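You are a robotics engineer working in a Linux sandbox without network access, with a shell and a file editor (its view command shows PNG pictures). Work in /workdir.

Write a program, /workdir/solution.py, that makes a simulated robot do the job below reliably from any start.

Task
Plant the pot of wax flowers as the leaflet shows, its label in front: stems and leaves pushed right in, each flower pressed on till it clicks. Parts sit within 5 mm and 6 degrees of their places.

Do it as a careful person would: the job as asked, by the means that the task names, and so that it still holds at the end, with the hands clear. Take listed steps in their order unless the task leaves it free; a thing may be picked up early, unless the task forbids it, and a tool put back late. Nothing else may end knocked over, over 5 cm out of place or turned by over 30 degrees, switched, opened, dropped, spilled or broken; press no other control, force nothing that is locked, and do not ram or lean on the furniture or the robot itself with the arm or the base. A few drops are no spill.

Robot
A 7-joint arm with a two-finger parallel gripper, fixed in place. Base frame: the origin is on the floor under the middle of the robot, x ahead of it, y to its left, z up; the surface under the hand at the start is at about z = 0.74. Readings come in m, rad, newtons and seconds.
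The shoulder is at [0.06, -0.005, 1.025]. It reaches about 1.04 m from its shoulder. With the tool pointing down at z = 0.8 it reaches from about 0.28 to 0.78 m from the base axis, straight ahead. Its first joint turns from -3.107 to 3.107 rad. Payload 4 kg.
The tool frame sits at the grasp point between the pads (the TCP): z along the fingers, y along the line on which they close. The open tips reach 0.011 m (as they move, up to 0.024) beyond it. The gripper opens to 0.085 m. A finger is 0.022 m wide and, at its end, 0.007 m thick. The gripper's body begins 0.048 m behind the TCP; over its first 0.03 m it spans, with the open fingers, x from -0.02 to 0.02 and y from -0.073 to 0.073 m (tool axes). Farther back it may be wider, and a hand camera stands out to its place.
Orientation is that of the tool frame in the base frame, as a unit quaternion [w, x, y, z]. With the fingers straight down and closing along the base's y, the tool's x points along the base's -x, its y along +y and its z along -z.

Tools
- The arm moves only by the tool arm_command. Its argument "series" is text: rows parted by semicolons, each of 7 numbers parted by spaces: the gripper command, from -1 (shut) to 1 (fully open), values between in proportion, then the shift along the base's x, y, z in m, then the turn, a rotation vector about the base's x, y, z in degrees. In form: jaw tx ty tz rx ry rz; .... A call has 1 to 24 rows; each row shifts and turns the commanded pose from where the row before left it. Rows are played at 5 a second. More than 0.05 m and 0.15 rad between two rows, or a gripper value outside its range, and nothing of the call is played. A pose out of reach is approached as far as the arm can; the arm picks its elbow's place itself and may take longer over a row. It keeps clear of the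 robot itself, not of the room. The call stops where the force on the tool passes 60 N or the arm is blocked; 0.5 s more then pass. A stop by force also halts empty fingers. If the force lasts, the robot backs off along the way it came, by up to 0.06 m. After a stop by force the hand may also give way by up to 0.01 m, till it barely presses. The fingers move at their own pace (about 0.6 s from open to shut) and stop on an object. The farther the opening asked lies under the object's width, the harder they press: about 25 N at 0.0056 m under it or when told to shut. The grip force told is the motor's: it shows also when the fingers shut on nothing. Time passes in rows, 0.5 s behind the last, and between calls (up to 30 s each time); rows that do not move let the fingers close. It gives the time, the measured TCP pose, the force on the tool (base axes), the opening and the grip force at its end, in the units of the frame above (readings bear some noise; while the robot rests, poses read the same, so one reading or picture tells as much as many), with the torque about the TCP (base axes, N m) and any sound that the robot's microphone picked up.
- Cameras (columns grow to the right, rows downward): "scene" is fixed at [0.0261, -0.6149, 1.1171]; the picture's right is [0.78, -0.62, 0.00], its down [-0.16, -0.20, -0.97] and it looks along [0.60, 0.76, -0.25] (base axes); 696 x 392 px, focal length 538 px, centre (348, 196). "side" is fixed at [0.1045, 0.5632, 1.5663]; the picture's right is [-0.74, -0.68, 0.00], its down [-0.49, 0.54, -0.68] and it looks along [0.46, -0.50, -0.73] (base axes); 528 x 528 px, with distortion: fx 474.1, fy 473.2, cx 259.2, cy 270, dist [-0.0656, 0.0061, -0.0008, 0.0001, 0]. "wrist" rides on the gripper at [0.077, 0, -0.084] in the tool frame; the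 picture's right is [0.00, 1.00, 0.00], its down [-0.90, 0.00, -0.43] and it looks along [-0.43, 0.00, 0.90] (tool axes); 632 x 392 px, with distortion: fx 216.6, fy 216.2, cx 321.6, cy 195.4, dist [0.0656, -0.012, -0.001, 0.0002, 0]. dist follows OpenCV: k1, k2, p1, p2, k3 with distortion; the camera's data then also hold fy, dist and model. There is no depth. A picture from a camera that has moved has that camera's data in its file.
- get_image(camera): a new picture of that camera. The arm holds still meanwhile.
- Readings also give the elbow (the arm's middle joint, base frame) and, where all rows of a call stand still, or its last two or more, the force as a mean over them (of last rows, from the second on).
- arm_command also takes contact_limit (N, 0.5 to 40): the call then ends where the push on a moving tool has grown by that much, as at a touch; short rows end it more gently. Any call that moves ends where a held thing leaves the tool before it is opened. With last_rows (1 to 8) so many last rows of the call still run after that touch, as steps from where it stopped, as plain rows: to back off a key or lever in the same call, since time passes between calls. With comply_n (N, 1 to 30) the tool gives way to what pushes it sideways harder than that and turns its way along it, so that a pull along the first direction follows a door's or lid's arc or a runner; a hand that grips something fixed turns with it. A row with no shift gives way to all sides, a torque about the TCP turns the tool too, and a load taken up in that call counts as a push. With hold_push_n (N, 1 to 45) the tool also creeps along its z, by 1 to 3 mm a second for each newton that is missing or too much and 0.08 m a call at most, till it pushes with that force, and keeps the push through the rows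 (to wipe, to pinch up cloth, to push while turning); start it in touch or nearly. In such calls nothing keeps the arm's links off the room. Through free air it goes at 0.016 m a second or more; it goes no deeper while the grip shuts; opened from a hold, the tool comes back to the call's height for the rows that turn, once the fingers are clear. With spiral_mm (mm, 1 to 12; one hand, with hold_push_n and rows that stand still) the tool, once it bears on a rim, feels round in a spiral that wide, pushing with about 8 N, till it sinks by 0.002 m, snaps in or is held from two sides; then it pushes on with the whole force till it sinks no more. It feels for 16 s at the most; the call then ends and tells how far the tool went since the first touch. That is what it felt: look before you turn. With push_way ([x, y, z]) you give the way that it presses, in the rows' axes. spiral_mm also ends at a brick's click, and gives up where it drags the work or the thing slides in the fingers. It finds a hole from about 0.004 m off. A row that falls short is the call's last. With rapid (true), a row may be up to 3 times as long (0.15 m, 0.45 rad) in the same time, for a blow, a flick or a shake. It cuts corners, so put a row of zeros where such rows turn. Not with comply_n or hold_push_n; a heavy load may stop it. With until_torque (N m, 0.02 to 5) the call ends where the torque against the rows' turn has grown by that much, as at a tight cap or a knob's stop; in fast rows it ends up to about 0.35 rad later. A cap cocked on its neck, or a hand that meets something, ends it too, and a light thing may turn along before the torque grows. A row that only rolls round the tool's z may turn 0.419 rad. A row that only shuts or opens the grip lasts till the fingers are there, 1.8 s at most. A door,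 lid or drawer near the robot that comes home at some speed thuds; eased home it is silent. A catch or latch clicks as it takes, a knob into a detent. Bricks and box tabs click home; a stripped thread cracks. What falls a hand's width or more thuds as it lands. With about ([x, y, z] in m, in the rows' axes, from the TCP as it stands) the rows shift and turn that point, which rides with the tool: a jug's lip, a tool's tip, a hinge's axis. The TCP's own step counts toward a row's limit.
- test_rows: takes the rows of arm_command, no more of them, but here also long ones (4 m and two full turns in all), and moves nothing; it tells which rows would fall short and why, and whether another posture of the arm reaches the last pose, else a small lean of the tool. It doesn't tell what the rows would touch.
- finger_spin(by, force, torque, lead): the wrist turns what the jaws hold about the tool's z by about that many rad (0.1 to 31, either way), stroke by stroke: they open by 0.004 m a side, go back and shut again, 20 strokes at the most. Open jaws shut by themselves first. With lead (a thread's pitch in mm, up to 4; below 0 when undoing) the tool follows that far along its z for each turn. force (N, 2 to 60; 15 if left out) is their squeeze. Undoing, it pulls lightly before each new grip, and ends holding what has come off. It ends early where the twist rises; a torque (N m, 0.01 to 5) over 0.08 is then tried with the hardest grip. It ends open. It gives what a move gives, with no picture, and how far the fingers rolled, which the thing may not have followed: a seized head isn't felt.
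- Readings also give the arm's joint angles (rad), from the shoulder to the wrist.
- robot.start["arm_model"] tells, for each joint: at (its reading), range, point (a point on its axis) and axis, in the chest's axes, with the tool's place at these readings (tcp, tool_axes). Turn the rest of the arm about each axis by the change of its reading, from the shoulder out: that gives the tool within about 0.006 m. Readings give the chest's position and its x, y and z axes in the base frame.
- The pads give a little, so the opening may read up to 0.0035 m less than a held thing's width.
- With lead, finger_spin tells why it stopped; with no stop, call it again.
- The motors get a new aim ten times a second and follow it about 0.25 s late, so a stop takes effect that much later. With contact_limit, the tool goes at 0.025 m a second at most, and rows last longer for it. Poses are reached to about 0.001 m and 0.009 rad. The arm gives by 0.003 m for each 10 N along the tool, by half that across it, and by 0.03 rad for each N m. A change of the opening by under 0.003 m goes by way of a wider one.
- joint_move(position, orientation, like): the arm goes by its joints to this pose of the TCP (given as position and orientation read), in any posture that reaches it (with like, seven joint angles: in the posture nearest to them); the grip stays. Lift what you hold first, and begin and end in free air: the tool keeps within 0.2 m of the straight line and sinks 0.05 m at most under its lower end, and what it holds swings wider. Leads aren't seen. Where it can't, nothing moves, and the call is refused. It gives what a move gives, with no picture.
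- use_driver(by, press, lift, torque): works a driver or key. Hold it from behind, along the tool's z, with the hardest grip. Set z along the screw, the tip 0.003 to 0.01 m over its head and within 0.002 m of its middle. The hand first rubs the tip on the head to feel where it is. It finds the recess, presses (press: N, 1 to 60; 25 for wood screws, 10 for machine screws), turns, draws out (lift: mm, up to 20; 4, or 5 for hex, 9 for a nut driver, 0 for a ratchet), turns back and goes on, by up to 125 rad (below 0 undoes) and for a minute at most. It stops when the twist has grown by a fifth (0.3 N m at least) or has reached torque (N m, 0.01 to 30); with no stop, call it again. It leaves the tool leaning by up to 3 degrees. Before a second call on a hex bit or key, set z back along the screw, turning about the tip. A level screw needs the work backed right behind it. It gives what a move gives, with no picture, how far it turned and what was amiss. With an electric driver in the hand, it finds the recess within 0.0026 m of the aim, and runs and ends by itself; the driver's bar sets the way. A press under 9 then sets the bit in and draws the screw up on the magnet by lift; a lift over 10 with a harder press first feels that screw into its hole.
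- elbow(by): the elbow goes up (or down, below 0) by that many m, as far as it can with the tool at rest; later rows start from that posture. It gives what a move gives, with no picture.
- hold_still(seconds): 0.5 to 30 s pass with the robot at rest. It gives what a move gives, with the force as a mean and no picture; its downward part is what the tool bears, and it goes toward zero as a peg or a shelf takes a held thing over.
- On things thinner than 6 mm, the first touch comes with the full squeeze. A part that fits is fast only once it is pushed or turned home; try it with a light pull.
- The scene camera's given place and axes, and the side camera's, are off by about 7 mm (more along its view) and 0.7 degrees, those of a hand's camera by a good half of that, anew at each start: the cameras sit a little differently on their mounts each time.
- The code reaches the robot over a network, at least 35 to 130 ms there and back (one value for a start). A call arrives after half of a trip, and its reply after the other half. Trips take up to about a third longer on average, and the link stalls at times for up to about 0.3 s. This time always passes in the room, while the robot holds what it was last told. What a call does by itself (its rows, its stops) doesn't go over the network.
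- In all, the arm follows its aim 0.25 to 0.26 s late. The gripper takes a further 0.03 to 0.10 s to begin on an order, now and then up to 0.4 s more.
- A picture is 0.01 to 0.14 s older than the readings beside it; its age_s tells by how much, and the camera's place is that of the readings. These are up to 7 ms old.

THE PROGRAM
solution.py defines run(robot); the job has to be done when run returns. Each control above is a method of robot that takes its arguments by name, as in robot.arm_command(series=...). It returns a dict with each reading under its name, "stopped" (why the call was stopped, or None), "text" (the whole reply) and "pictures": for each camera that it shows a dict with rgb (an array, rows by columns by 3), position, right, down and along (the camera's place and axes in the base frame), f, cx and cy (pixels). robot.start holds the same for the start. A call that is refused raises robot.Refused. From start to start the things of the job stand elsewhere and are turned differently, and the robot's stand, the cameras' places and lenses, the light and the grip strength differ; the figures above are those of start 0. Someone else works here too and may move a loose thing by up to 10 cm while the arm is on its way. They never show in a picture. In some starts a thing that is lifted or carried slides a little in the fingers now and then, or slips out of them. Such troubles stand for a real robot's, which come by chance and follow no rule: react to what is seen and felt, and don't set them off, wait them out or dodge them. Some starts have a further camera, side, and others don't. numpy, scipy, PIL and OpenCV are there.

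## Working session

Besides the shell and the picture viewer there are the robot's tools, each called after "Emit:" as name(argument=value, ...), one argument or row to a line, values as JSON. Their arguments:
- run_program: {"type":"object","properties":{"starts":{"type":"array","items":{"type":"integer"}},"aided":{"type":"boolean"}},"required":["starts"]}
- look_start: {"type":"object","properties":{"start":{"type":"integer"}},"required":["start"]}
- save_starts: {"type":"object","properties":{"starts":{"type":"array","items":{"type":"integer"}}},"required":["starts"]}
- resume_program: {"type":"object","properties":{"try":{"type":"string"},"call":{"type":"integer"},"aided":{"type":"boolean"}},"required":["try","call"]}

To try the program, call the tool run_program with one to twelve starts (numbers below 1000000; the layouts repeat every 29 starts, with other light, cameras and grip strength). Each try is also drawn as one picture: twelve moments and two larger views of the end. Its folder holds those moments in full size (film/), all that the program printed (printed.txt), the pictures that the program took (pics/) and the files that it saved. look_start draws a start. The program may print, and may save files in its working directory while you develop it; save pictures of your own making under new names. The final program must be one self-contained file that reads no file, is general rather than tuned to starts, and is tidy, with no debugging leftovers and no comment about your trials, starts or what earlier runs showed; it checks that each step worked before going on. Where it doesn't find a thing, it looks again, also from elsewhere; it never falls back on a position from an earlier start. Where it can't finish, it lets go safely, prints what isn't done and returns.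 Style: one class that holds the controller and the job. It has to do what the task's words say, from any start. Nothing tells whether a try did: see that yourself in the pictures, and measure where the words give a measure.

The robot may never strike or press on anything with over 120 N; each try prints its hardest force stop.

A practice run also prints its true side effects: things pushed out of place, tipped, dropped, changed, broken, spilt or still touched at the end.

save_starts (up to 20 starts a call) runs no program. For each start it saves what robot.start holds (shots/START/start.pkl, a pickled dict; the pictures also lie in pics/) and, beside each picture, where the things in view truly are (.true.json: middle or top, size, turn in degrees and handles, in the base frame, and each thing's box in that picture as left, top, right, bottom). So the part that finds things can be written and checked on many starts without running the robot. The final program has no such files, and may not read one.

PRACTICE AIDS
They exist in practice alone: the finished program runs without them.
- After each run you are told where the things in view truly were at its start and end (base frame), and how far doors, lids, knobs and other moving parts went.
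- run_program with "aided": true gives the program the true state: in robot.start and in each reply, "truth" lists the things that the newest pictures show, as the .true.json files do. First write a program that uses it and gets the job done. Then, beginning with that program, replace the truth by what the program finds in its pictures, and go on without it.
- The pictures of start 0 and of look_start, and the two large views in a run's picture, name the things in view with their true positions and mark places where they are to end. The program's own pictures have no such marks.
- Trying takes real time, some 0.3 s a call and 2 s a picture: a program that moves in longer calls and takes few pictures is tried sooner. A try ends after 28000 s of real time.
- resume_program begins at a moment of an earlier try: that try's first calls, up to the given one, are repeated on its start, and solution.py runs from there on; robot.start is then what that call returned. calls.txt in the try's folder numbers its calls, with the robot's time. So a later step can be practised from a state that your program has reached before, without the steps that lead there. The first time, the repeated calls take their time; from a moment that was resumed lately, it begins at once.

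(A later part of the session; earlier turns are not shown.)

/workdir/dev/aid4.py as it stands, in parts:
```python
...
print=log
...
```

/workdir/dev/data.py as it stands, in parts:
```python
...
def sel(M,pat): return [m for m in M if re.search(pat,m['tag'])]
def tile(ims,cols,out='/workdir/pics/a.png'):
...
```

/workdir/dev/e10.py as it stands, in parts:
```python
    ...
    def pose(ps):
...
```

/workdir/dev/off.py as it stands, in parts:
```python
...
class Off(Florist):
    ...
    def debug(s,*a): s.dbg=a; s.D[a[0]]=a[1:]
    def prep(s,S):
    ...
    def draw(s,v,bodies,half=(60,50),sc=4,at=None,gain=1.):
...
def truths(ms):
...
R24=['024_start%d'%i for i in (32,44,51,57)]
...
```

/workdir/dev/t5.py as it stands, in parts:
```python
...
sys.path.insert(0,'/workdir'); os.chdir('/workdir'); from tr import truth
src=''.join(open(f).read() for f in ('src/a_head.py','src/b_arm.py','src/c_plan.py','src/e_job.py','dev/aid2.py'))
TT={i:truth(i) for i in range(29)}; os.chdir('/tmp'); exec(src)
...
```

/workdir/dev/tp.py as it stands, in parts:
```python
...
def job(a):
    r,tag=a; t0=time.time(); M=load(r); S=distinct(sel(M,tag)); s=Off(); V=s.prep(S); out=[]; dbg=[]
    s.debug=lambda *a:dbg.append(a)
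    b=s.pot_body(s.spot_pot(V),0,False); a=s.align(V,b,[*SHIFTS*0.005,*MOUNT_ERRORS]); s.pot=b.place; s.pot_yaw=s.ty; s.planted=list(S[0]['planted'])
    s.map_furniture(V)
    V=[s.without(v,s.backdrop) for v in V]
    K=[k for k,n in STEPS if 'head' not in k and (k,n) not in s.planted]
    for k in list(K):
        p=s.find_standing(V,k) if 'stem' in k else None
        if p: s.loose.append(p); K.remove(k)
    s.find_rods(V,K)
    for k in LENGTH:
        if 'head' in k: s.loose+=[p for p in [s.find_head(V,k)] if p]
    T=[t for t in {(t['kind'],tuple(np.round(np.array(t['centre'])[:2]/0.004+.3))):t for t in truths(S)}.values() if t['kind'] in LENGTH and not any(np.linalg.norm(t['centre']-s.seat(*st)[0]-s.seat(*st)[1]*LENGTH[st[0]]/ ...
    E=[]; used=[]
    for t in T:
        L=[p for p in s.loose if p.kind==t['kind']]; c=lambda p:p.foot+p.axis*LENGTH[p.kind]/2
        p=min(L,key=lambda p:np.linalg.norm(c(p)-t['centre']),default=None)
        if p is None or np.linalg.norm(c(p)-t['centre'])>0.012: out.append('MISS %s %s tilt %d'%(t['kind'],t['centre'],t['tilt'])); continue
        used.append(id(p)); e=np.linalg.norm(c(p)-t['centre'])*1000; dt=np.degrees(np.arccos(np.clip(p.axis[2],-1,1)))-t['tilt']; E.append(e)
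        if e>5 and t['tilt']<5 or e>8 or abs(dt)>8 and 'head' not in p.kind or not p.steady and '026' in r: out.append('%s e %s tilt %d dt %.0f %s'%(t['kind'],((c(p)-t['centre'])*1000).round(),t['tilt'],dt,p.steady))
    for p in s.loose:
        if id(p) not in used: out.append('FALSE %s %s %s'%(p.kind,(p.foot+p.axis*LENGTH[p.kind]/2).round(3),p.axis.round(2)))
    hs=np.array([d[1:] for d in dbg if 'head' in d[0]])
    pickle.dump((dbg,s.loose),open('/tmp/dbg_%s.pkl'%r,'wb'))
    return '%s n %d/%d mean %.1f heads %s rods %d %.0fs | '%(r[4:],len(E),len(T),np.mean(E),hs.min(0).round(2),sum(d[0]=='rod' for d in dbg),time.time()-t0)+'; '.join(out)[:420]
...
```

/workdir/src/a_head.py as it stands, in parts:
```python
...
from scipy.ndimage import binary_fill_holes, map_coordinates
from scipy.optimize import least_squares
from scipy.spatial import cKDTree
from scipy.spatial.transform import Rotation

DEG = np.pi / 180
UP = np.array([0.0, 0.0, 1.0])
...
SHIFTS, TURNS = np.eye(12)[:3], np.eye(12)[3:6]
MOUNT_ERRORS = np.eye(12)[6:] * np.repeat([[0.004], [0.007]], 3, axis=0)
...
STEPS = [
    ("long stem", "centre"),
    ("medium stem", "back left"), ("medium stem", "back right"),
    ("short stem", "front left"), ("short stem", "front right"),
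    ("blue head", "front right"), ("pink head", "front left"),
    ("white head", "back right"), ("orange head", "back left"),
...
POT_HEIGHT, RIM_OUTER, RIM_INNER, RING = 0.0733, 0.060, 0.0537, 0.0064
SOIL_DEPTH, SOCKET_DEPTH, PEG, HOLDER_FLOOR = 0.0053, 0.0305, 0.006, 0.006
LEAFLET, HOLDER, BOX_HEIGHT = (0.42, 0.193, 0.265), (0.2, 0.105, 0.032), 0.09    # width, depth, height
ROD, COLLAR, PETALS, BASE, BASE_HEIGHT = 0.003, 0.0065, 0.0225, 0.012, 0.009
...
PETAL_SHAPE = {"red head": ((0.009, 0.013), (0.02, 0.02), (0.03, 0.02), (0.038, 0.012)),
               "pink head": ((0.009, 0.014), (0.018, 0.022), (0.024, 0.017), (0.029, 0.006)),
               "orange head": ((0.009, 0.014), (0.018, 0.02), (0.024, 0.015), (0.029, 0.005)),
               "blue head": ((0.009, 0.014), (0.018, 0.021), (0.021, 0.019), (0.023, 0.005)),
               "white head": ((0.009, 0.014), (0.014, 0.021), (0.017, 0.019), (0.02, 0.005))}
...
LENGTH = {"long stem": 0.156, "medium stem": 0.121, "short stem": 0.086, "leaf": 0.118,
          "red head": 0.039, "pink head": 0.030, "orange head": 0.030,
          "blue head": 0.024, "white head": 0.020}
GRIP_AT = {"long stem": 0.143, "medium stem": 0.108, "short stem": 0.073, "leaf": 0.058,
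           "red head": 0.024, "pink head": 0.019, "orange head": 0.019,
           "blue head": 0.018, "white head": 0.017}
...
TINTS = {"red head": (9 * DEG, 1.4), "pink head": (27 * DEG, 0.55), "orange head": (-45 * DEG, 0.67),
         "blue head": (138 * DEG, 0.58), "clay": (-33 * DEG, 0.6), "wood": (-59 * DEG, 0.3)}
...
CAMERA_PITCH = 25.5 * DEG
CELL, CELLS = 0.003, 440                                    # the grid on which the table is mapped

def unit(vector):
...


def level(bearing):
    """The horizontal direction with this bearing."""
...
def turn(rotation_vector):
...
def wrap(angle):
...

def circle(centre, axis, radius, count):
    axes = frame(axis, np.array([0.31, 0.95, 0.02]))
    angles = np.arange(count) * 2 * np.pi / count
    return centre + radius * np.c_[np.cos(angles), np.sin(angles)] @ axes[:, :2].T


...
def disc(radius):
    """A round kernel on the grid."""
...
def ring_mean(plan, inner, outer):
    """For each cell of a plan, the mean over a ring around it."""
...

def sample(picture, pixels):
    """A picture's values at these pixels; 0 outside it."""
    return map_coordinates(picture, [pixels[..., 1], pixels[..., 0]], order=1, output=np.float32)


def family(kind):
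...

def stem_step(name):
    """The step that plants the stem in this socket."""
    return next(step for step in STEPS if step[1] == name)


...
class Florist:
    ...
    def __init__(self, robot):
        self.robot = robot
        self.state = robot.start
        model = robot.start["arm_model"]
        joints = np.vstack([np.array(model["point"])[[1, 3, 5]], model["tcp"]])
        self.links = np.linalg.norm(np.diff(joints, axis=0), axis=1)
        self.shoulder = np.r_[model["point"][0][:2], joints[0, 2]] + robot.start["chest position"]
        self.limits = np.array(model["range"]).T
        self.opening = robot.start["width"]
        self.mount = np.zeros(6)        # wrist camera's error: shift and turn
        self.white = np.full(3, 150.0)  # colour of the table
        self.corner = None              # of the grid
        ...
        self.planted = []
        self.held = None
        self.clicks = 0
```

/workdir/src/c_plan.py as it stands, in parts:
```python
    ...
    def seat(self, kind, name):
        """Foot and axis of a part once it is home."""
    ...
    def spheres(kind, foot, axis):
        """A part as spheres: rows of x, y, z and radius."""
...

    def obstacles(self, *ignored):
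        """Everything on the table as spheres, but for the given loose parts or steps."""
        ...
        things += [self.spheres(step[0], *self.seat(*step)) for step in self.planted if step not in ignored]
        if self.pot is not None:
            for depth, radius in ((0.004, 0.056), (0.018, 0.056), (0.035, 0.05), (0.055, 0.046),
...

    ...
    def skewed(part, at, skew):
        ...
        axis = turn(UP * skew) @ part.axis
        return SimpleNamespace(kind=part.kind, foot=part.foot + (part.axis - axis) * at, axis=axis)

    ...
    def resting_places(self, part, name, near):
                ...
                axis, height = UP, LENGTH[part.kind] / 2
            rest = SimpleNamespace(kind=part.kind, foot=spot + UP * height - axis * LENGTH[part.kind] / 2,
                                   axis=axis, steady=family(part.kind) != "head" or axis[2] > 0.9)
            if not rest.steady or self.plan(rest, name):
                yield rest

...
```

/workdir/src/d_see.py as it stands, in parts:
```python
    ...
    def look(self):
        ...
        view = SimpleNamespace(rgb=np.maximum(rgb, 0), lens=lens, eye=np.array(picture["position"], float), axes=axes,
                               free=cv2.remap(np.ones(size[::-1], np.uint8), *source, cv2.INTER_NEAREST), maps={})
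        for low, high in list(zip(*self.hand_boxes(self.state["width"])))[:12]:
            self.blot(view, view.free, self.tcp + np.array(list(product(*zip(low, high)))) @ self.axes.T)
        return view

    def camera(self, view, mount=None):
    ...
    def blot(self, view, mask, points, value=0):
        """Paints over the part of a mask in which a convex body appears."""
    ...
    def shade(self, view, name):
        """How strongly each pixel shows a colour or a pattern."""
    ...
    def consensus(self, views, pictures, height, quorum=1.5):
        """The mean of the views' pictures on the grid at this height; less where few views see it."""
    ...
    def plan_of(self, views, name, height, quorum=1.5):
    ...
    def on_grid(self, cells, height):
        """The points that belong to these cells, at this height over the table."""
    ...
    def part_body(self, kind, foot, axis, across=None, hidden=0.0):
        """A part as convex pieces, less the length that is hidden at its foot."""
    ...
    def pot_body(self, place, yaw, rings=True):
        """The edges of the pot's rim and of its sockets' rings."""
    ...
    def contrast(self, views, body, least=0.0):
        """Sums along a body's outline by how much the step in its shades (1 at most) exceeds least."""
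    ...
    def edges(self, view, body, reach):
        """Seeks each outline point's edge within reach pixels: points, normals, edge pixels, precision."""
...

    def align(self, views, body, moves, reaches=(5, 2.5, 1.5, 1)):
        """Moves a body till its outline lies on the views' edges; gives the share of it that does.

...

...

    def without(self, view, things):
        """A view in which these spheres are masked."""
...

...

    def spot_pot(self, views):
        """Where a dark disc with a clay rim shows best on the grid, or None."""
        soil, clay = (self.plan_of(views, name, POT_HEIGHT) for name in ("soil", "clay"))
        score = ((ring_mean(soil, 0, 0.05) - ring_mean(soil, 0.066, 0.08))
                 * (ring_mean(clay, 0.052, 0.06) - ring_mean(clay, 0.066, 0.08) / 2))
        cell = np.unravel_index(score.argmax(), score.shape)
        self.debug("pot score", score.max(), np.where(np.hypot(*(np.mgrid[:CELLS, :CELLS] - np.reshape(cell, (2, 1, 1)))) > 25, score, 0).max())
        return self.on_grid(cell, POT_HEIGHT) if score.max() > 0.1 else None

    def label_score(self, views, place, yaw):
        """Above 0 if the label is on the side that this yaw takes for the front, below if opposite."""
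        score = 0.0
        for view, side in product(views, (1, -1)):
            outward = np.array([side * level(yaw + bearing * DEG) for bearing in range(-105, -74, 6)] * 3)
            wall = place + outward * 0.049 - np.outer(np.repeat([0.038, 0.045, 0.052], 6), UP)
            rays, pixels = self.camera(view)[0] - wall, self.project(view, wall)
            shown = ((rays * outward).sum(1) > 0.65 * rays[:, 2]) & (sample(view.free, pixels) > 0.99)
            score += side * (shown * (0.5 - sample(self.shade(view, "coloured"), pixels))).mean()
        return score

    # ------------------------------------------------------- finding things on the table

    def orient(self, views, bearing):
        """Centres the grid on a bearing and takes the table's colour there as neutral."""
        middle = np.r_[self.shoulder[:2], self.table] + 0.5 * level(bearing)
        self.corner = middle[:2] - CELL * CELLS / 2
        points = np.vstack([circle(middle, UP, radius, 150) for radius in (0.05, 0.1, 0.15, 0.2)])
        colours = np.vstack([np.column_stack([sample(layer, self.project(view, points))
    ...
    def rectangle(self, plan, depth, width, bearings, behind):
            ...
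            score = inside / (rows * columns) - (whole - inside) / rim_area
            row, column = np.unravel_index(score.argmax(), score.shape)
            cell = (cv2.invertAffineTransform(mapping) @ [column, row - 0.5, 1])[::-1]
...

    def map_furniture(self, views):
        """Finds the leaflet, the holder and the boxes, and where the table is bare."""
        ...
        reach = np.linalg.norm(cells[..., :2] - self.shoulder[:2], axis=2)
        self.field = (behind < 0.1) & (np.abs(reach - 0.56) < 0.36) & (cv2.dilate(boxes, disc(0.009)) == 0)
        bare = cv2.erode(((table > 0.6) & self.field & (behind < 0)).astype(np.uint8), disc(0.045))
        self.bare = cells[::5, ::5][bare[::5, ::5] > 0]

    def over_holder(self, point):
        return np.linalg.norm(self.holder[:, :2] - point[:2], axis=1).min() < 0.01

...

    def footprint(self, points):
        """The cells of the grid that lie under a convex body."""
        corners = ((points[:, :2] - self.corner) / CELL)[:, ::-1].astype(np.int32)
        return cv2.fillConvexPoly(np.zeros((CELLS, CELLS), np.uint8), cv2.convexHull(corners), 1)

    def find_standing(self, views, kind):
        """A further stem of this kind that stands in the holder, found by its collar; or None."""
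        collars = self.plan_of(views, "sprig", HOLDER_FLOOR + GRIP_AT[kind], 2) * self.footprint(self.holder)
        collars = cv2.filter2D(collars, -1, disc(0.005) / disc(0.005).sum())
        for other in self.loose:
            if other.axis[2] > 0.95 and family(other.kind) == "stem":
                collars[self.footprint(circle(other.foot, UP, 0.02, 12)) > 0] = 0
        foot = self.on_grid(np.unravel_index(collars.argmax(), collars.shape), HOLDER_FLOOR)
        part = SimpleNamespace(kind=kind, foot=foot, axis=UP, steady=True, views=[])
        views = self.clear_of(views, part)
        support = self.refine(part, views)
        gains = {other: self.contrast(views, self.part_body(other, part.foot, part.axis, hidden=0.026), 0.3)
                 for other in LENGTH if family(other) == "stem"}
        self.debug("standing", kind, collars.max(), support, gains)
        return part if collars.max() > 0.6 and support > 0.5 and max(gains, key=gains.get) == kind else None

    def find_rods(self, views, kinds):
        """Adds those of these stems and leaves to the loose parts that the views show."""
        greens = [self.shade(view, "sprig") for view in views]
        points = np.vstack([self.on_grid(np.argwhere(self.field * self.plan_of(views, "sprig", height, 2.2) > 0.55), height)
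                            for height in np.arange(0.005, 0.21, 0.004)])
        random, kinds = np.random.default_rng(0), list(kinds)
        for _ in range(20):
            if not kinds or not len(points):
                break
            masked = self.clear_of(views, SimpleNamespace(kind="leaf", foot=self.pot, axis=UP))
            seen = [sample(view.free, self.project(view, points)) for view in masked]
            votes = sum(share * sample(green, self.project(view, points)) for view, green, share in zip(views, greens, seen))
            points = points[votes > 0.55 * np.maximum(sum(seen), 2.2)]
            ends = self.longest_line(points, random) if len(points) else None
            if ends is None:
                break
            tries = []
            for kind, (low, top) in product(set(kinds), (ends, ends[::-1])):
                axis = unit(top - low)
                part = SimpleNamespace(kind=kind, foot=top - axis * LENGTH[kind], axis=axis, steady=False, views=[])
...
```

View /workdir/pics/a.png

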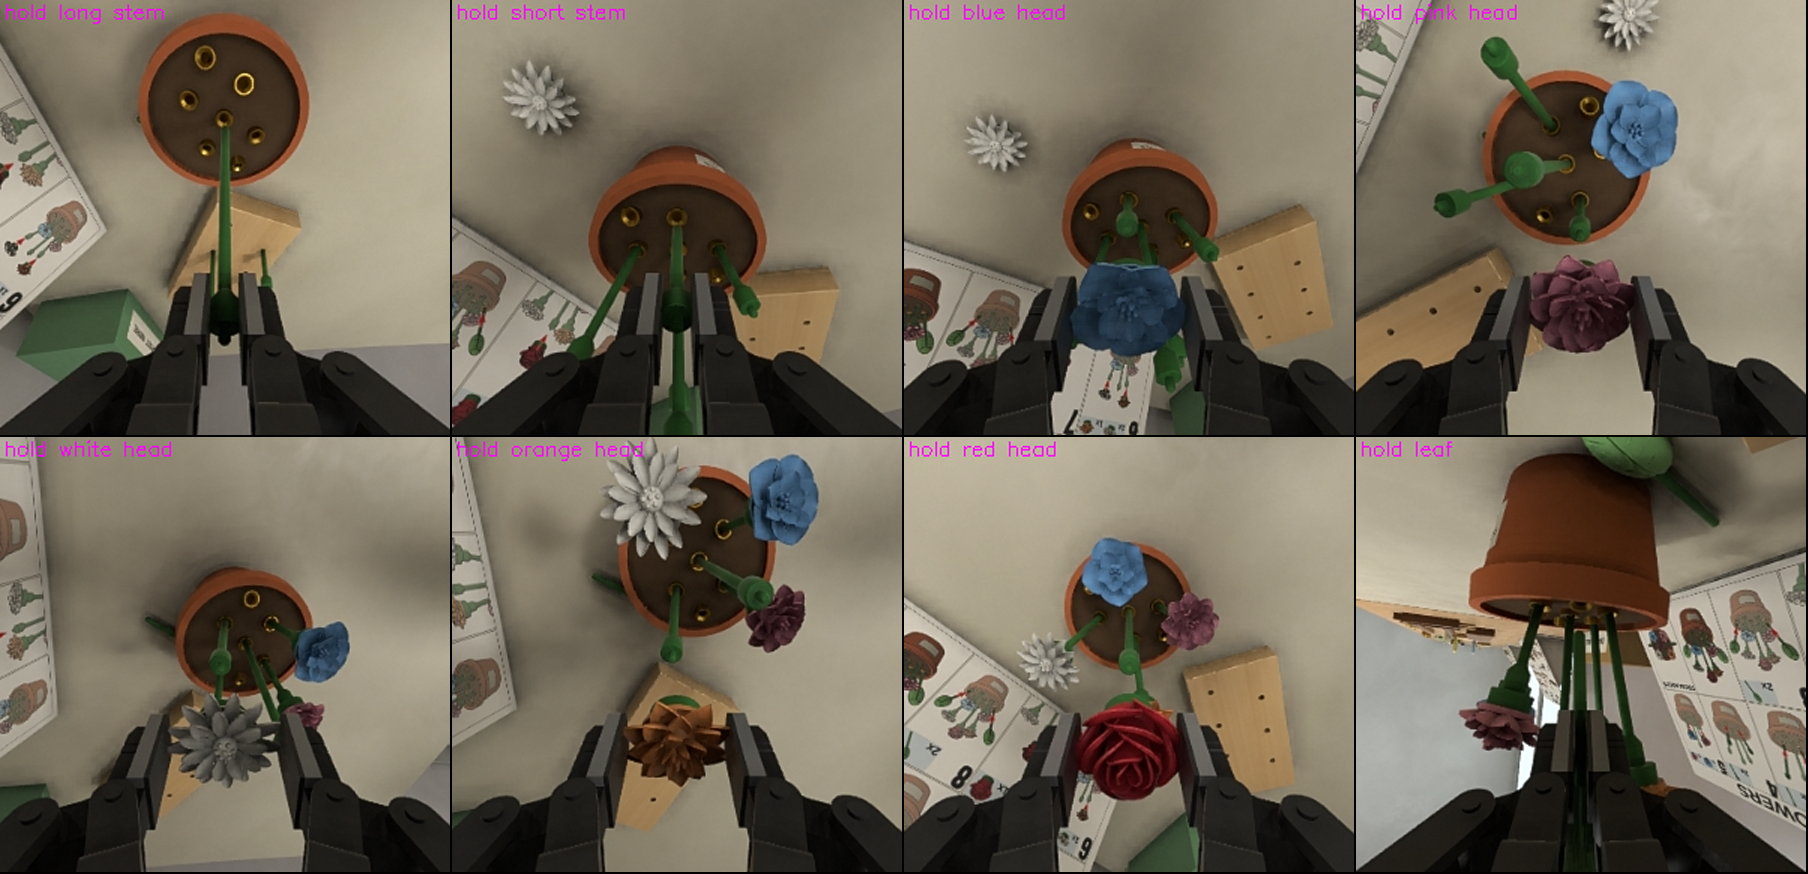

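```bash
cd /workdir && cp -r src /tmp/src_bak1 && python3 - <<'E'
p='src/d_see.py'; s=open(p).read()
a=s.index('    def over_holder')
s=s[:a]+'''    def footprint(self, points):
        """The cells of the grid that lie under a convex body."""
        corners = ((points[:, :2] - self.corner) / CELL)[:, ::-1].astype(np.int32)
        return cv2.fillConvexPoly(np.zeros((CELLS, CELLS), np.uint8), cv2.convexHull(corners), 1)

    def over_holder(self, point):
        return np.linalg.norm(self.holder[:, :2] - point[:2], axis=1).min() < 0.01

    def body_of(self, part):
        """A loose part's body, less what is inside the holder."""
        sunk = self.table + HOLDER[2] - part.foot[2] if part.axis[2] > 0.95 and self.over_holder(part.foot) else 0.0
        return self.part_body(part.kind, part.foot, part.axis, hidden=max(sunk, 0.0))

    def pot_hull(self):
        return np.vstack([circle(self.pot - UP * depth, UP, radius, 24)
                          for depth, radius in ((0, 0.062), (0.016, 0.062), (POT_HEIGHT, 0.046))])

    def masked(self, views, *shown, pot=False):
        """The views with the known parts masked, but for the given loose parts or steps; with pot, that too."""
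        things = self.parts(*shown)
        views = [self.without(view, np.vstack([things, view.load])) for view in views]
        for view in views if pot else ():
            self.blot(view, view.free, self.pot_hull())
        return views

    def clear_of(self, views, part):
        """The views with all masked that could hide a loose part or be taken for it."""
        top = max(part.foot[2], part.foot[2] + part.axis[2] * LENGTH[part.kind])
        return self.masked(views, part, pot=top < self.pot[2] - 0.02)

    def refine(self, part, views, doubt=0.003, reaches=REACHES):
        """Fits a loose part to views; a steady one keeps to its rest. Gives the share of its outline seen."""
        body = self.body_of(part)
        middle = part.axis * LENGTH[part.kind] / 2
        turns = [body.axes[:, 0], body.axes[:, 1]]
        if not part.steady:
            shifts, amount = SHIFTS, 0.15 if family(part.kind) == "head" else 0.08
        elif family(part.kind) == "head":
            shifts, turns, amount = SHIFTS[:2], [], 0.0
        else:
            shifts, turns, amount = (SHIFTS[:2], turns, 0.015) if part.axis[2] > 0.9 else (SHIFTS[:2], [UP], 0.04)
        support = self.align(views, body, [*shifts * doubt, *(amount * pivot(middle, way) for way in turns)], reaches)
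        part.foot, part.axis = body.place, body.axes[:, 2]
        return support

    def come_to_rest(self, part):
        """Marks a part as steady if it stands or lies squarely, and puts it exactly so."""
        length, head = LENGTH[part.kind], family(part.kind) == "head"
        middle = part.foot + part.axis * length / 2
        floor = self.table + self.over_holder(part.foot) * (HOLDER[2] if head else HOLDER_FLOOR)
        if part.axis[2] > (0.9 if head else 0.98) and abs(middle[2] - length / 2 - floor) < 0.008:
            part.axis, part.steady = UP if head else part.axis, True
            part.foot = np.r_[(middle - part.axis * length / 2)[:2], floor]
        elif not head and abs(part.axis[2]) * length < 0.012 and middle[2] < self.table + 0.011:
            part.axis = unit(unit(part.axis * [1, 1, 0]) + UP * (part.kind != "leaf") * (COLLAR - ROD) / length)
            part.foot, part.steady = np.r_[middle[:2], self.table + 0.005] - part.axis * length / 2, True

    def turn_head(self, part, views):
        """Finds which way a head points, by trying it all round about the middle of its petals."""
        height = PETAL_SHAPE[part.kind][1][0]
        middle, tries = part.foot + part.axis * height, []
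        axes = [UP, -UP] + [way for tilt in np.arange(25, 160, 22) * DEG
                            for way in circle(UP * np.cos(tilt), UP, np.sin(tilt), int(15 * np.sin(tilt)) + 2)]
        axes.sort(key=lambda axis: -self.contrast(views, self.part_body(part.kind, middle - axis * height, axis), 0.25))
        for axis in [UP] + axes[:5]:
            turned = loose_part(part.kind, middle - axis * height, axis)
            self.refine(turned, views)
            tries.append((self.contrast(views, self.body_of(turned), 0.25), turned))
        best = max(tries, key=lambda one: one[0])[1]
        part.foot, part.axis = best.foot, best.axis

    def find_head(self, views, kind):
        """The head of this kind, taken to stand upright, if the views show it."""
        low, high = self.masked(views, pot=True), self.masked(views)
        for walled, view in zip(low, high):
            soil = np.zeros_like(view.free)
            self.blot(view, soil, circle(self.pot, UP, RIM_INNER - 0.004, 24), 1)
            view.free &= walled.free | soil
        shades = [np.maximum(self.shade(view, kind), 0.5 * self.shade(view, "sprig")) for view in views]
        raised, peaks = self.footprint(self.holder) | self.footprint(self.pot_hull()), []
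        for height in np.arange(0.018, 0.22, 0.012):
            seen, where = (low, self.field) if height < 0.02 else (high, raised)
            plan = self.consensus(seen, shades, height, 2)
            score = (ring_mean(plan, 0, 0.017) - ring_mean(plan, 0.027, 0.036)) * where
            peaks.append((score.max() - 0.5 * height, self.on_grid(summit(score), height)))
        score, middle = max(peaks, key=lambda peak: peak[0])
        part = loose_part(kind, middle - UP * 0.018, UP, steady=middle[2] < self.table + 0.02)
        support = self.refine(part, self.clear_of(views, part))
        part.steady &= kind not in self.touched
        self.debug(kind, score, support)
        return part if score > 0.2 else None

    def find_standing(self, views, kind):
        """A further stem of this kind that stands in the holder, found by its collar; or None."""
        collars = self.plan_of(views, "sprig", HOLDER_FLOOR + GRIP_AT[kind], 2) * self.footprint(self.holder)
        collars = cv2.filter2D(collars, -1, disc(0.005) / disc(0.005).sum())
        for other in self.loose:
            collars[self.footprint(circle(other.foot, UP, 0.02, 12)) > 0] = 0
        part = loose_part(kind, self.on_grid(summit(collars), HOLDER_FLOOR), UP, steady=True)
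        views = self.clear_of(views, part)
        support = self.refine(part, views)
        gains = {other: self.contrast(views, self.body_of(loose_part(other, part.foot, part.axis)), 0.3)
                 for other in LENGTH if family(other) == "stem"}
        self.debug("standing", kind, collars.max(), support, gains)
        return part if collars.max() > 0.6 and support > 0.5 and max(gains, key=gains.get) == kind else None

    @staticmethod
    def longest_line(points):
        """The two ends of the longest unbroken straight run among points, or None."""
        best, ends, random = 9, None, np.random.default_rng(0)
        for first in points[random.integers(len(points), size=300)] if len(points) else ():
            rays = points - first
            reach = np.linalg.norm(rays, axis=1)
            rays, reach = rays[reach < 0.16], reach[reach < 0.16]
            if not (reach > 0.035).any():
                continue
            way = unit(random.choice(rays[reach > 0.035]))
            along = rays @ way
            along = np.sort(along[reach ** 2 - along ** 2 < 0.0035 ** 2])
            run = max(np.split(along, np.flatnonzero(np.diff(along) > 0.014) + 1), key=np.ptp)
            score = len(np.unique(run // 0.004)) + 0.01 * len(run)
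            if score > best:
                best, ends = score, first + np.outer(run[[0, -1]], way)
        return ends

    def name_rod(self, views, ends, kinds):
        """The stem or leaf of these kinds that fits the views best along a line, or None."""
        tries = []
        for kind, (low, top), from_top in product(sorted(set(kinds)), (ends, ends[::-1]), (True, False)):
            axis = unit(top - low)
            part = loose_part(kind, top - axis * LENGTH[kind] if from_top else low, axis)
            clear = self.clear_of(views, part)
            self.refine(part, clear, 0.006)
            if min(part.foot[2], (part.foot + part.axis * LENGTH[kind])[2]) > self.table - 0.01:
                self.come_to_rest(part)
                support = self.refine(part, clear)
                tries.append((self.contrast(clear, self.body_of(part), 0.4), support, part))
        gain, support, part = max(tries, key=lambda one: one[0], default=(0, 0, None))
        self.debug("rod", ends, [(t[2].kind, round(float(t[0])), round(t[1], 2)) for t in tries])
        return part if gain > 20 and support > 0.5 else None

    def find_rods(self, views, kinds):
        """Adds those of these stems and leaves to the loose parts that the views show, the low ones first."""
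        for heights in (np.array([0.005]), np.arange(0.005, 0.21, 0.004)):
            if not kinds:
                return
            low, high = self.masked(views, pot=True), self.masked(views)
            points = np.vstack([self.on_grid(np.argwhere(
                self.field * self.plan_of(low if height < 0.05 else high, "sprig", height, 2) > 0.6), height)
                for height in heights])
            for _ in range(8):
                ends = self.longest_line(points) if kinds else None
                if ends is None:
                    break
                part, spent = self.name_rod(views, ends, kinds), np.c_[np.linspace(*ends, 50), np.zeros(50)]
                if part is not None:
                    self.loose.append(part)
                    kinds.remove(part.kind)
                    spent = np.vstack([spent, self.spheres(part.kind, part.foot, part.axis)])
                points = points[(cdist(points, spent[:, :3]) - spent[:, 3]).min(1) > 0.006]

    def find_parts(self, views):
        """Lists the loose parts anew; tells whether all were found that are still needed."""
        views = [self.without(view, self.backdrop) for view in views]
        needed = [step[0] for step in STEPS if step not in self.planted]
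        self.loose, rods = [], [kind for kind in needed if family(kind) != "head"]
        for kind in needed:
            part = self.find_standing(views, kind) if family(kind) == "stem" else None
            if part is not None:
                self.loose.append(part)
                rods.remove(kind)
        self.find_rods(views, rods)
        for kind in sorted(needed, key=lambda kind: kind not in TINTS):
            part = self.find_head(views, kind) if family(kind) == "head" else None
            if part is not None:
                self.loose.append(part)
        return len(self.loose) == len(needed)
'''
s=s.replace('''free=cv2.remap(np.ones(size[::-1], np.uint8), *source, cv2.INTER_NEAREST), maps={})
''','''free=cv2.remap(np.ones(size[::-1], np.uint8), *source, cv2.INTER_NEAREST),
                               load=np.empty((0, 4)), maps={})
        if self.held is not None:
            view.load = self.spheres(self.held.kind, self.tcp + self.axes @ self.held.foot, self.axes @ self.held.axis)
''')
s=s.replace("def align(self, views, body, moves, reaches=(5, 2.5, 1.5, 1)):","def align(self, views, body, moves, reaches=REACHES):")
a=s.index('    def spot_pot'); b=s.index('    def label_score')
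s=s[:a]+'''    def spot_pot(self, views):
        """Where a dark disc with a clay rim shows best on the grid, or None."""
        soil, clay = (self.plan_of(views, name, POT_HEIGHT, quorum=1) for name in ("soil", "clay"))
        score = ((ring_mean(soil, 0, 0.05) - ring_mean(soil, 0.066, 0.08))
                 * (ring_mean(clay, 0.052, 0.06) - ring_mean(clay, 0.066, 0.08) / 2))
        self.debug("pot score", score.max(), np.where(np.hypot(*(np.mgrid[:CELLS, :CELLS] - np.reshape(summit(score), (2, 1, 1)))) > 25, score, 0).max())
        return self.on_grid(summit(score), POT_HEIGHT) if score.max() > 0.1 else None

    def fit_pot(self, views):
        """Measures the pot, and with it the camera's mount; tells whether every view bears that out."""
        mount, moves = self.mount, [*SHIFTS[:2] * 0.01, SHIFTS[2] * 0.001, *MOUNT_ERRORS * self.mount_doubt]
        rim = self.pot_body(self.pot, 0.0, rings=False)
        self.align(self.masked(views), rim, moves, (14, 8, 4, 2, 1))
        self.pot = rim.place
        bare = [self.without(view, view.load) for view in views]
        self.pot_yaw += max(np.arange(-90, 90, 2) * DEG,
                            key=lambda angle: self.contrast(bare, self.pot_body(self.pot, self.pot_yaw + angle)))
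        body, views = self.pot_body(self.pot, self.pot_yaw), self.masked(views)
        self.align(views, body, [*moves, TURNS[2] * 0.03], (2.5, 1.5, 1, 1))
        self.pot, self.pot_yaw = body.place, np.arctan2(body.axes[1, 0], body.axes[0, 0])
        supports = [self.support([view], body) for view in views]
        self.debug("pot fit", self.pot, self.pot_yaw / DEG, np.round(supports, 2), self.mount)
        if min(supports) < 0.35:
            self.mount = mount
        return min(supports) >= 0.35

'''+s[b:]
s=s.replace('''    def without(self, view, things):''','''    def support(self, views, body):
        """The share of a body's outline that lies on the views' edges."""
        return self.align(views, body, [np.zeros(3)], (1.5,))

    def without(self, view, things):''')
s=s.replace("row, column = np.unravel_index(score.argmax(), score.shape)","row, column = summit(score)")
s=s.replace('''        self.field = (behind < 0.1) & (np.abs(reach - 0.56) < 0.36) & (cv2.dilate(boxes, disc(0.009)) == 0)
''','''        taken = cv2.dilate(boxes | self.footprint(leaflet), disc(0.009))
        self.field = (behind < 0.1) & (np.abs(reach - 0.56) < 0.36) & (taken == 0)
''')
open(p,'w').write(s)

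p='src/c_plan.py'; s=open(p).read()
a=s.index('    def obstacles'); b=s.index('        if self.pot is not None:')
s=s[:a]+'''    def parts(self, *ignored):
        """The loose and the planted parts as spheres, but for the given loose parts or steps."""
        things = [self.spheres(part.kind, part.foot, part.axis) for part in self.loose
                  if not any(part is other for other in ignored)]
        things += [self.spheres(step[0], *self.seat(*step)) for step in self.planted if step not in ignored]
        return np.vstack(things + [np.empty((0, 4))])

    def obstacles(self, *ignored):
        """Everything on the table as spheres, but for the given loose parts or steps."""
        things = [self.backdrop, self.holder, self.parts(*ignored)]
'''+s[b:]
s=s.replace('''        return SimpleNamespace(kind=part.kind, foot=part.foot + (part.axis - axis) * at, axis=axis)''','''        return loose_part(part.kind, part.foot + (part.axis - axis) * at, axis)''')
s=s.replace('''            rest = SimpleNamespace(kind=part.kind, foot=spot + UP * height - axis * LENGTH[part.kind] / 2,
                                   axis=axis, steady=family(part.kind) != "head" or axis[2] > 0.9)
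''','''            rest = loose_part(part.kind, spot + UP * height - axis * LENGTH[part.kind] / 2, axis,
                              steady=family(part.kind) != "head" or axis[2] > 0.9)
''')
open(p,'w').write(s)

p='src/a_head.py'; s=open(p).read()
s=s.replace("from scipy.optimize import least_squares\n","").replace("from scipy.spatial.transform","from scipy.spatial.distance import cdist\nfrom scipy.spatial.transform")
s=s.replace('''def circle(''','''def pivot(arm, way):
    """Shift and turn of a body that turns about way through the point at arm from its origin."""
    return np.r_[np.cross(arm, way), way]


def circle(''')
s=s.replace('''def sample(''','''def summit(plan):
    return np.unravel_index(plan.argmax(), plan.shape)


def sample(''')
s=s.replace('''def stem_step(''','''def loose_part(kind, foot, axis, steady=False):
    """A steady part is known to stand or lie squarely; any other keeps the close views that fix its pose."""
    return SimpleNamespace(kind=kind, foot=foot, axis=axis, steady=steady, views=[])


def stem_step(''')
s=s.replace("CELL, CELLS = 0.003, 440 ","REACHES = (5, 2.5, 1.5, 1)                                  # pixels within which edges are sought, pass by pass\nCELL, CELLS = 0.003, 440 ")
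s=s.replace("        self.white =","        self.mount_doubt = 1.0\n        self.white =")
s=s.replace("        self.held = None\n","        self.touched = set()            # kinds of parts that the hand has been at\n        self.held = None\n")
open(p,'w').write(s)
p='dev/tp.py'; s=open(p).read()
a=s.index("    V=[s.without"); b=s.index("    T=[t for t in {")
s=s[:a]+"    s.find_parts(V)\n"+s[b:]
open(p,'w').write(s)
E
OMP_NUM_THREADS=1 python3 -W ignore dev/tp.py ab
```

```text
start3 n 12/12 mean 1.2 heads [0.49 0.61] rods 2 5s | 
start4 n 12/12 mean 1.4 heads [0.85 0.51] rods 2 5s | 
start5 n 11/12 mean 1.7 heads [0.49 0.49] rods 1 6s | MISS leaf [0.432, 0.21, 0.745] tilt 90; white head e [ 4. -4.  0.] tilt 0 dt 0 True
start9 n 12/12 mean 1.4 heads [0.89 0.5 ] rods 3 7s | 
start12 n 11/12 mean 1.0 heads [0.44 0.2 ] rods 2 5s | MISS white head [0.434, -0.225, 0.75] tilt 0; FALSE white head [ 0.811 -0.106  0.75 ] [0. 0. 1.]
start13 n 12/12 mean 2.8 heads [0.48 0.54] rods 2 5s | white head e [6. 5. 0.] tilt 0 dt 0 True
start15 n 11/12 mean 1.7 heads [0.73 0.45] rods 5 7s | MISS leaf [0.485, 0.043, 0.745] tilt 90
start16 n 12/12 mean 1.6 heads [0.47 0.52] rods 2 5s | 
start18 n 12/12 mean 2.2 heads [0.86 0.5 ] rods 2 5s | 
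start19 n 11/12 mean 1.6 heads [0.47 0.42] rods 1 6s | MISS leaf [0.408, 0.148, 0.745] tilt 90; white head e [ 3. -4.  0.] tilt 0 dt 0 True
start22 n 12/12 mean 1.5 heads [0.46 0.46] rods 2 5s | white head e [ 1. -6.  0.] tilt 0 dt 0 True
start28 n 12/12 mean 2.1 heads [0.45 0.25] rods 2 5s | white head e [-1. -5.  0.] tilt 0 dt 0 True
start60 n 10/10 mean 2.3 heads [0.58 0.41] rods 4 8s | white head e [-5. -8.  0.] tilt 178 dt -178 True
start63 n 8/10 mean 1.3 heads [0.28 0.01] rods 4 8s | MISS pink head [0.395, -0.15, 0.755] tilt 0; MISS white head [0.565, 0.017, 0.75] tilt 178; FALSE pink head [0.563 0.02  0.755] [0. 0. 1.]; FALSE white head [0.01 0.61 0.75] [0. 0. 1.]
start65 n 9/10 mean 3.7 heads [0.54 0.4 ] rods 7 9s | MISS medium stem [0.375, 0.105, 0.745] tilt 88
start66 n 7/10 mean 3.3 heads [0.09 0.  ] rods 5 9s | MISS blue head [0.46, 0.058, 0.752] tilt 0; MISS orange head [0.585, -0.168, 0.755] tilt 136; MISS red head [0.616, -0.132, 0.76] tilt 127; FALSE blue head [ 0.584 -0.174  0.752] [0. 0. 1.]; FALSE orange head [ 0.619 -0.142  0.755] [0. 0. 1.]
start69 n 8/10 mean 3.4 heads [0.21 0.01] rods 4 7s | MISS blue head [0.466, -0.045, 0.752] tilt 0; MISS orange head [0.609, -0.1, 0.753] tilt 157; FALSE blue head [ 0.615 -0.099  0.752] [0. 0. 1.]; FALSE orange head [0.695 0.016 0.806] [-0.   -0.03  1.  ]
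start72 n 9/10 mean 2.4 heads [0.55 0.21] rods 4 8s | MISS blue head [0.616, -0.15, 0.824] tilt 48; FALSE blue head [ 0.62  -0.151  0.812] [-0.15 -0.04  0.99]
start75 n 9/10 mean 3.1 heads [0.31 0.35] rods 11 9s | MISS leaf [0.447, 0.144, 0.745] tilt 90; red head e [8. 3. 2.] tilt 72 dt -72 True
start77 n 7/10 mean 2.9 heads [0.2 0. ] rods 8 9s | MISS leaf [0.408, 0.148, 0.745] tilt 90; MISS blue head [0.49, -0.02, 0.756] tilt 66; MISS orange head [0.386, -0.056, 0.755] tilt 0; FALSE blue head [ 0.499 -0.03   0.752] [0. 0. 1.]
start82 n 10/10 mean 1.7 heads [0.62 0.3 ] rods 4 9s | 
start84 n 9/10 mean 3.6 heads [0.46 0.23] rods 4 9s | blue head e [  5.  -0. -10.] tilt 56 dt -53 False; MISS white head [0.64, -0.054, 0.75] tilt 178; FALSE white head [0.064 0.575 0.75 ] [0. 0. 1.]
```

```bash
cd /workdir && python3 - <<'E'
p='src/d_see.py'; s=open(p).read()
s=s.replace('''        shades = [np.maximum(self.shade(view, kind), 0.5 * self.shade(view, "sprig")) for view in views]
''','''        shades = [np.maximum(self.shade(view, kind), (kind not in TINTS) * self.shade(view, "sprig")) for view in views]
''')
s=s.replace("score = (ring_mean(plan, 0, 0.017) - ring_mean(plan, 0.027, 0.036)) * where","score = (ring_mean(plan, 0, 0.018) - ring_mean(plan, 0.028, 0.04)) * where")
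s=s.replace('''        self.field = (behind < 0.1) & (np.abs(reach - 0.56) < 0.36) & (taken == 0)
''','''        _, patches, sizes, _ = cv2.connectedComponentsWithStats(cv2.erode((table > 0.7).astype(np.uint8), disc(0.02)))
        top = self.footprint(cells[patches == 1 + sizes[1:, cv2.CC_STAT_AREA].argmax()])
        self.field = (top > taken) & (behind < 0.1) & (np.abs(reach - 0.56) < 0.36)
''')
open(p,'w').write(s)
E
cat > dev/close.py <<'E'
exec(open('dev/off.py').read())
import re
def setup(r):
    f=f'/tmp/setup_{r}.pkl'; M=load(r); s=Off(); s.debug=lambda *a:s.D.__setitem__(a[0],a[1:])
    if os.path.exists(f): s.__dict__.update(pickle.load(open(f,'rb'))); return s,M
    S=sel(M,'^survey'); V=s.prep(S); s.pot=s.spot_pot(V); s.pot_yaw=s.ty+0.5
    s.map_furniture(V); C=[s.view(m) for m in sel(M,'^cal')[:4]]
    ok=s.fit_pot(C); print(r,ok,((s.pot-s.tp)*1000).round(1),round(wrap(s.pot_yaw-s.ty)/DEG,1),s.D['pot fit'][2])
    pickle.dump({k:v for k,v in s.__dict__.items() if k not in('robot','debug','state')},open(f,'wb')); return s,M
def tpart(t,steady=True):
    a=turn(level(t['yaw']*DEG)*t['tilt']*DEG)@UP if t['tilt']>5 else UP
    return loose_part(t['kind'],np.array(t['centre'])-a*LENGTH[t['kind']]/2,a,steady)
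def nearest(m,kind,c):
    return min((t for t in truths([m]) if t['kind']==kind),key=lambda t:np.linalg.norm(t['centre']-c),default=None)
def scene(s,m):
    s.planted=list(m['planted']); s.held=SimpleNamespace(**m['held']) if m['held'] else None
    s.pot=m['pot']+[0,0,0.0008]; s.pot_yaw=m['yaw']
    s.loose=[tpart(t) for t in truths([m]) if t['kind'] in LENGTH and np.linalg.norm(t['centre'][:2]-s.pot[:2])>0.075 and t['centre'][2]-LENGTH[t['kind']]/2<0.75]
RC=R24+[r for r in sorted(os.listdir('runs')) if r[:3] in('023','018','019') and os.path.exists(f'runs/{r}/meta.pkl')]
E
cat > /tmp/c1.py <<'E'
exec(open('dev/close.py').read())
rng=np.random.default_rng(0); R={}
for r in RC:
    try: s,M=setup(r)
    except Exception as e: print(r,repr(e)); continue
    seq=[]
    for m in M:
        if m['tag'].startswith('track'): seq.append(m); continue
        if len(seq)==3:
            k=seq[0]['tag'][6:]; t=nearest(seq[2],k,seq[2]['tcp']); tp=tpart(t); row=[]
            p=loose_part(k,tp.foot+np.r_[rng.normal(0,.002,2),0],tp.axis,True)
            for q in seq:
                scene(s,q); s.loose=[o for o in s.loose if np.linalg.norm(o.foot-tp.foot)>0.012]+[p]; v=s.view(q)
                su=s.refine(p,s.clear_of([v],p),0.003,(9,5,2.5,1.5,1)); e=(p.foot+p.axis*LENGTH[k]/2-t['centre'])*1000; y=q['R'][:,1]
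                row+=[e@np.cross(y,-UP),e@y,su]
            R.setdefault(k if 'stem' not in k else 'stem',[]).append(row)
        seq=[]
np.set_printoptions(precision=2)
for k,v in R.items(): v=np.array(v); print(k,len(v),'mean',v.mean(0),'sd',v.std(0),'minsup',v[:,2::3].min(0))
E
python3 -W ignore /tmp/c1.py
```

```text
024_start32 True [-0.6 -0.5  0.3] 0.1 [0.91 0.89 0.91 0.93]
024_start44 True [-0.   0.  -0.5] -0.4 [0.86 0.84 0.88 0.88]
024_start51 True [-0.7 -0.4 -1.2] 0.4 [0.85 0.87 0.84 0.88]
024_start57 True [0.  0.3 0.6] 0.1 [0.87 0.87 0.88 0.89]
018_start0 ValueError('min() iterable argument is empty')
023_start32 True [-0.7 -0.5 -0.6] 0.2 [0.93 0.92 0.89 0.92]
023_start44 True [-0.   0.1 -0.6] -0.4 [0.88 0.83 0.87 0.85]
023_start51 True [-0.8 -0.2 -0.9] 0.5 [0.86 0.88 0.86 0.87]
023_start57 False [-0.1  0.2  0.1] 0.5 [0.86 0.88 0.02 0.02]
stem 24 mean [-0.64  0.02  0.69 -0.9  -0.01  0.73 -1.74 -0.11  0.76] sd [1.23 0.6  0.11 0.95 0.55 0.13 1.31 0.6  0.09] minsup [0.51 0.5  0.56]
blue head 4 mean [-1.   -0.08  0.94 -1.61 -0.25  0.93 -1.34 -0.24  0.93] sd [0.75 0.64 0.02 0.51 0.84 0.03 0.91 0.89 0.02] minsup [0.92 0.88 0.91]
pink head 4 mean [0.76 0.29 0.94 0.33 0.23 0.94 0.17 0.26 0.93] sd [0.49 0.72 0.02 0.37 0.89 0.01 0.68 0.68 0.02] minsup [0.91 0.92 0.89]
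white head 3 mean [-1.13 -0.79  0.78 -1.21  0.01  0.83 -2.21  0.58  0.77] sd [0.77 1.66 0.13 0.83 1.53 0.07 0.76 1.02 0.07] minsup [0.61 0.73 0.72]
orange head 5 mean [ 0.14  0.29  0.9  -0.32  0.35  0.86 -1.48  0.12  0.88] sd [0.68 0.54 0.06 0.57 0.33 0.02 0.62 0.23 0.03] minsup [0.8  0.83 0.84]
red head 3 mean [-0.76  0.34  0.94 -1.5   0.26  0.94 -2.16  0.17  0.92] sd [1.09 0.23 0.01 1.04 0.25 0.02 0.73 0.3  0.02] minsup [0.93 0.91 0.89]
leaf 16 mean [-0.32 -0.28  0.6  -0.81 -0.3   0.61 -1.45 -0.12  0.6 ] sd [1.64 0.5  0.32 1.85 0.43 0.31 1.59 0.55 0.3 ] minsup [0.25 0.24 0.26]
```

```bash
cd /workdir && cat > /tmp/c2.py <<'E'
exec(open('dev/close.py').read())
ims=[]
s,M=setup(sys.argv[1]); print(s.mount)
for k in sys.argv[3:]:
    k,_,i=k.partition(':'); S=sel(M,'track '+k); i=int(i or 0)
    for q in [S[3*i+int(j)] for j in sys.argv[2]]:
        kk=q['tag'][6:]; t=nearest(q,kk,S[3*i+2]['tcp']); p=tpart(t); scene(s,q); s.loose=[o for o in s.loose if np.linalg.norm(o.foot-p.foot)>0.012]+[p]; v=s.clear_of([s.view(q)],p)[0]
        v.rgb=v.rgb+(1-v.free[...,None].astype(np.float32))*[40,0,0]
        ims.append(s.draw(v,[s.body_of(p)],(55,55),4,at=np.array(t['centre']),gain=1.3))
tile(ims,4)
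E
python3 -W ignore /tmp/c2.py 024_start44 02 long short blue white red leaf:0
```

```text
[ 0.0005 -0.0016 -0.0062 -0.002   0.0057  0.0024]Traceback (most recent call last):
  File "/tmp/c2.py", line 9, in <module>
    ims.append(s.draw(v,[s.body_of(p)],(55,55),4,at=np.array(t['centre']),gain=1.3))
               ~~~~~~^^^^^^^^^^^^^^^^^^^^^^^^^^^^^^^^^^^^^^^^^^^^^^^^^^^^^^^^^^^^^^
  File "<string>", line 27, in draw
  File "/workdir/dev/data.py", line 15, in crop
    return cv2.resize(cv2.getRectSubPix(im,(w,h),(float(x),float(y))),None,fx=sc,fy=sc,interpolation=cv2.INTER_CUBIC)
                      ~~~~~~~~~~~~~~~~~^^^^^^^^^^^^^^^^^^^^^^^^^^^^^^
cv2.error: OpenCV(4.12.0) /io/opencv/modules/imgproc/src/samplers.cpp:420: error: (-210:Unsupported format or combination of formats) Unsupported combination of input and output formats in function 'getRectSubPix'
```

View /workdir/pics/a.png

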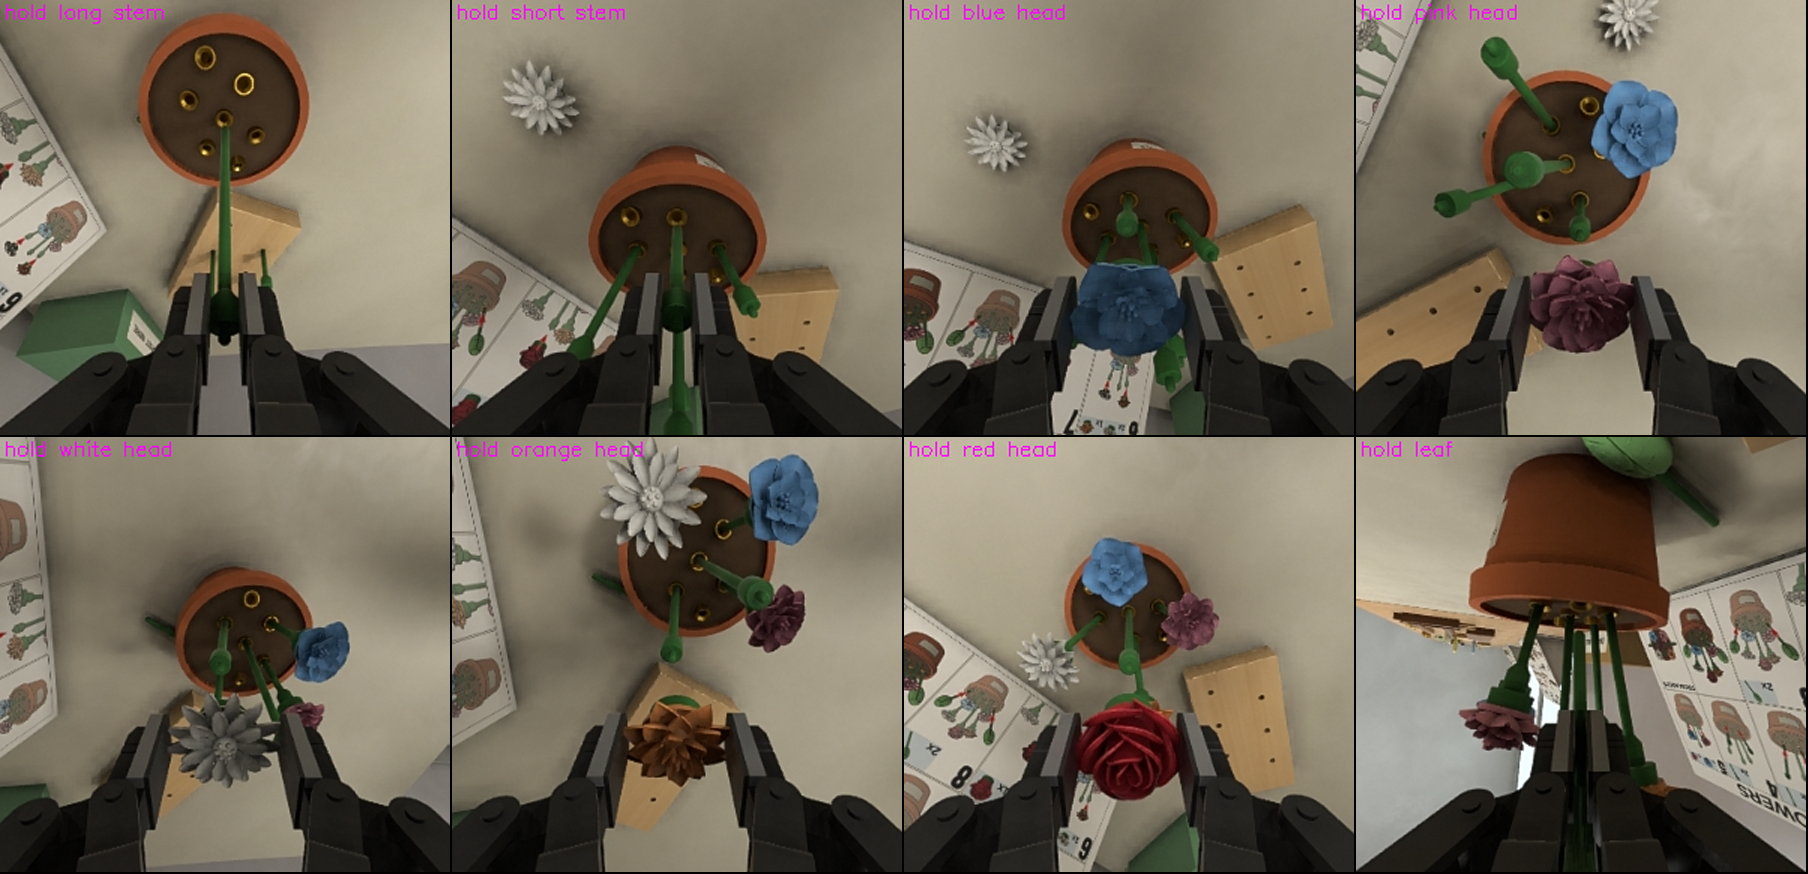

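```bash
cd /workdir && sed -i 's/cv2.getRectSubPix(im,/cv2.getRectSubPix(im.astype(np.float32),/' dev/data.py && python3 -W ignore /tmp/c2.py 024_start44 02 long short blue white red leaf:0
```

```text
[ 0.0005 -0.0016 -0.0062 -0.002   0.0057  0.0024]
```

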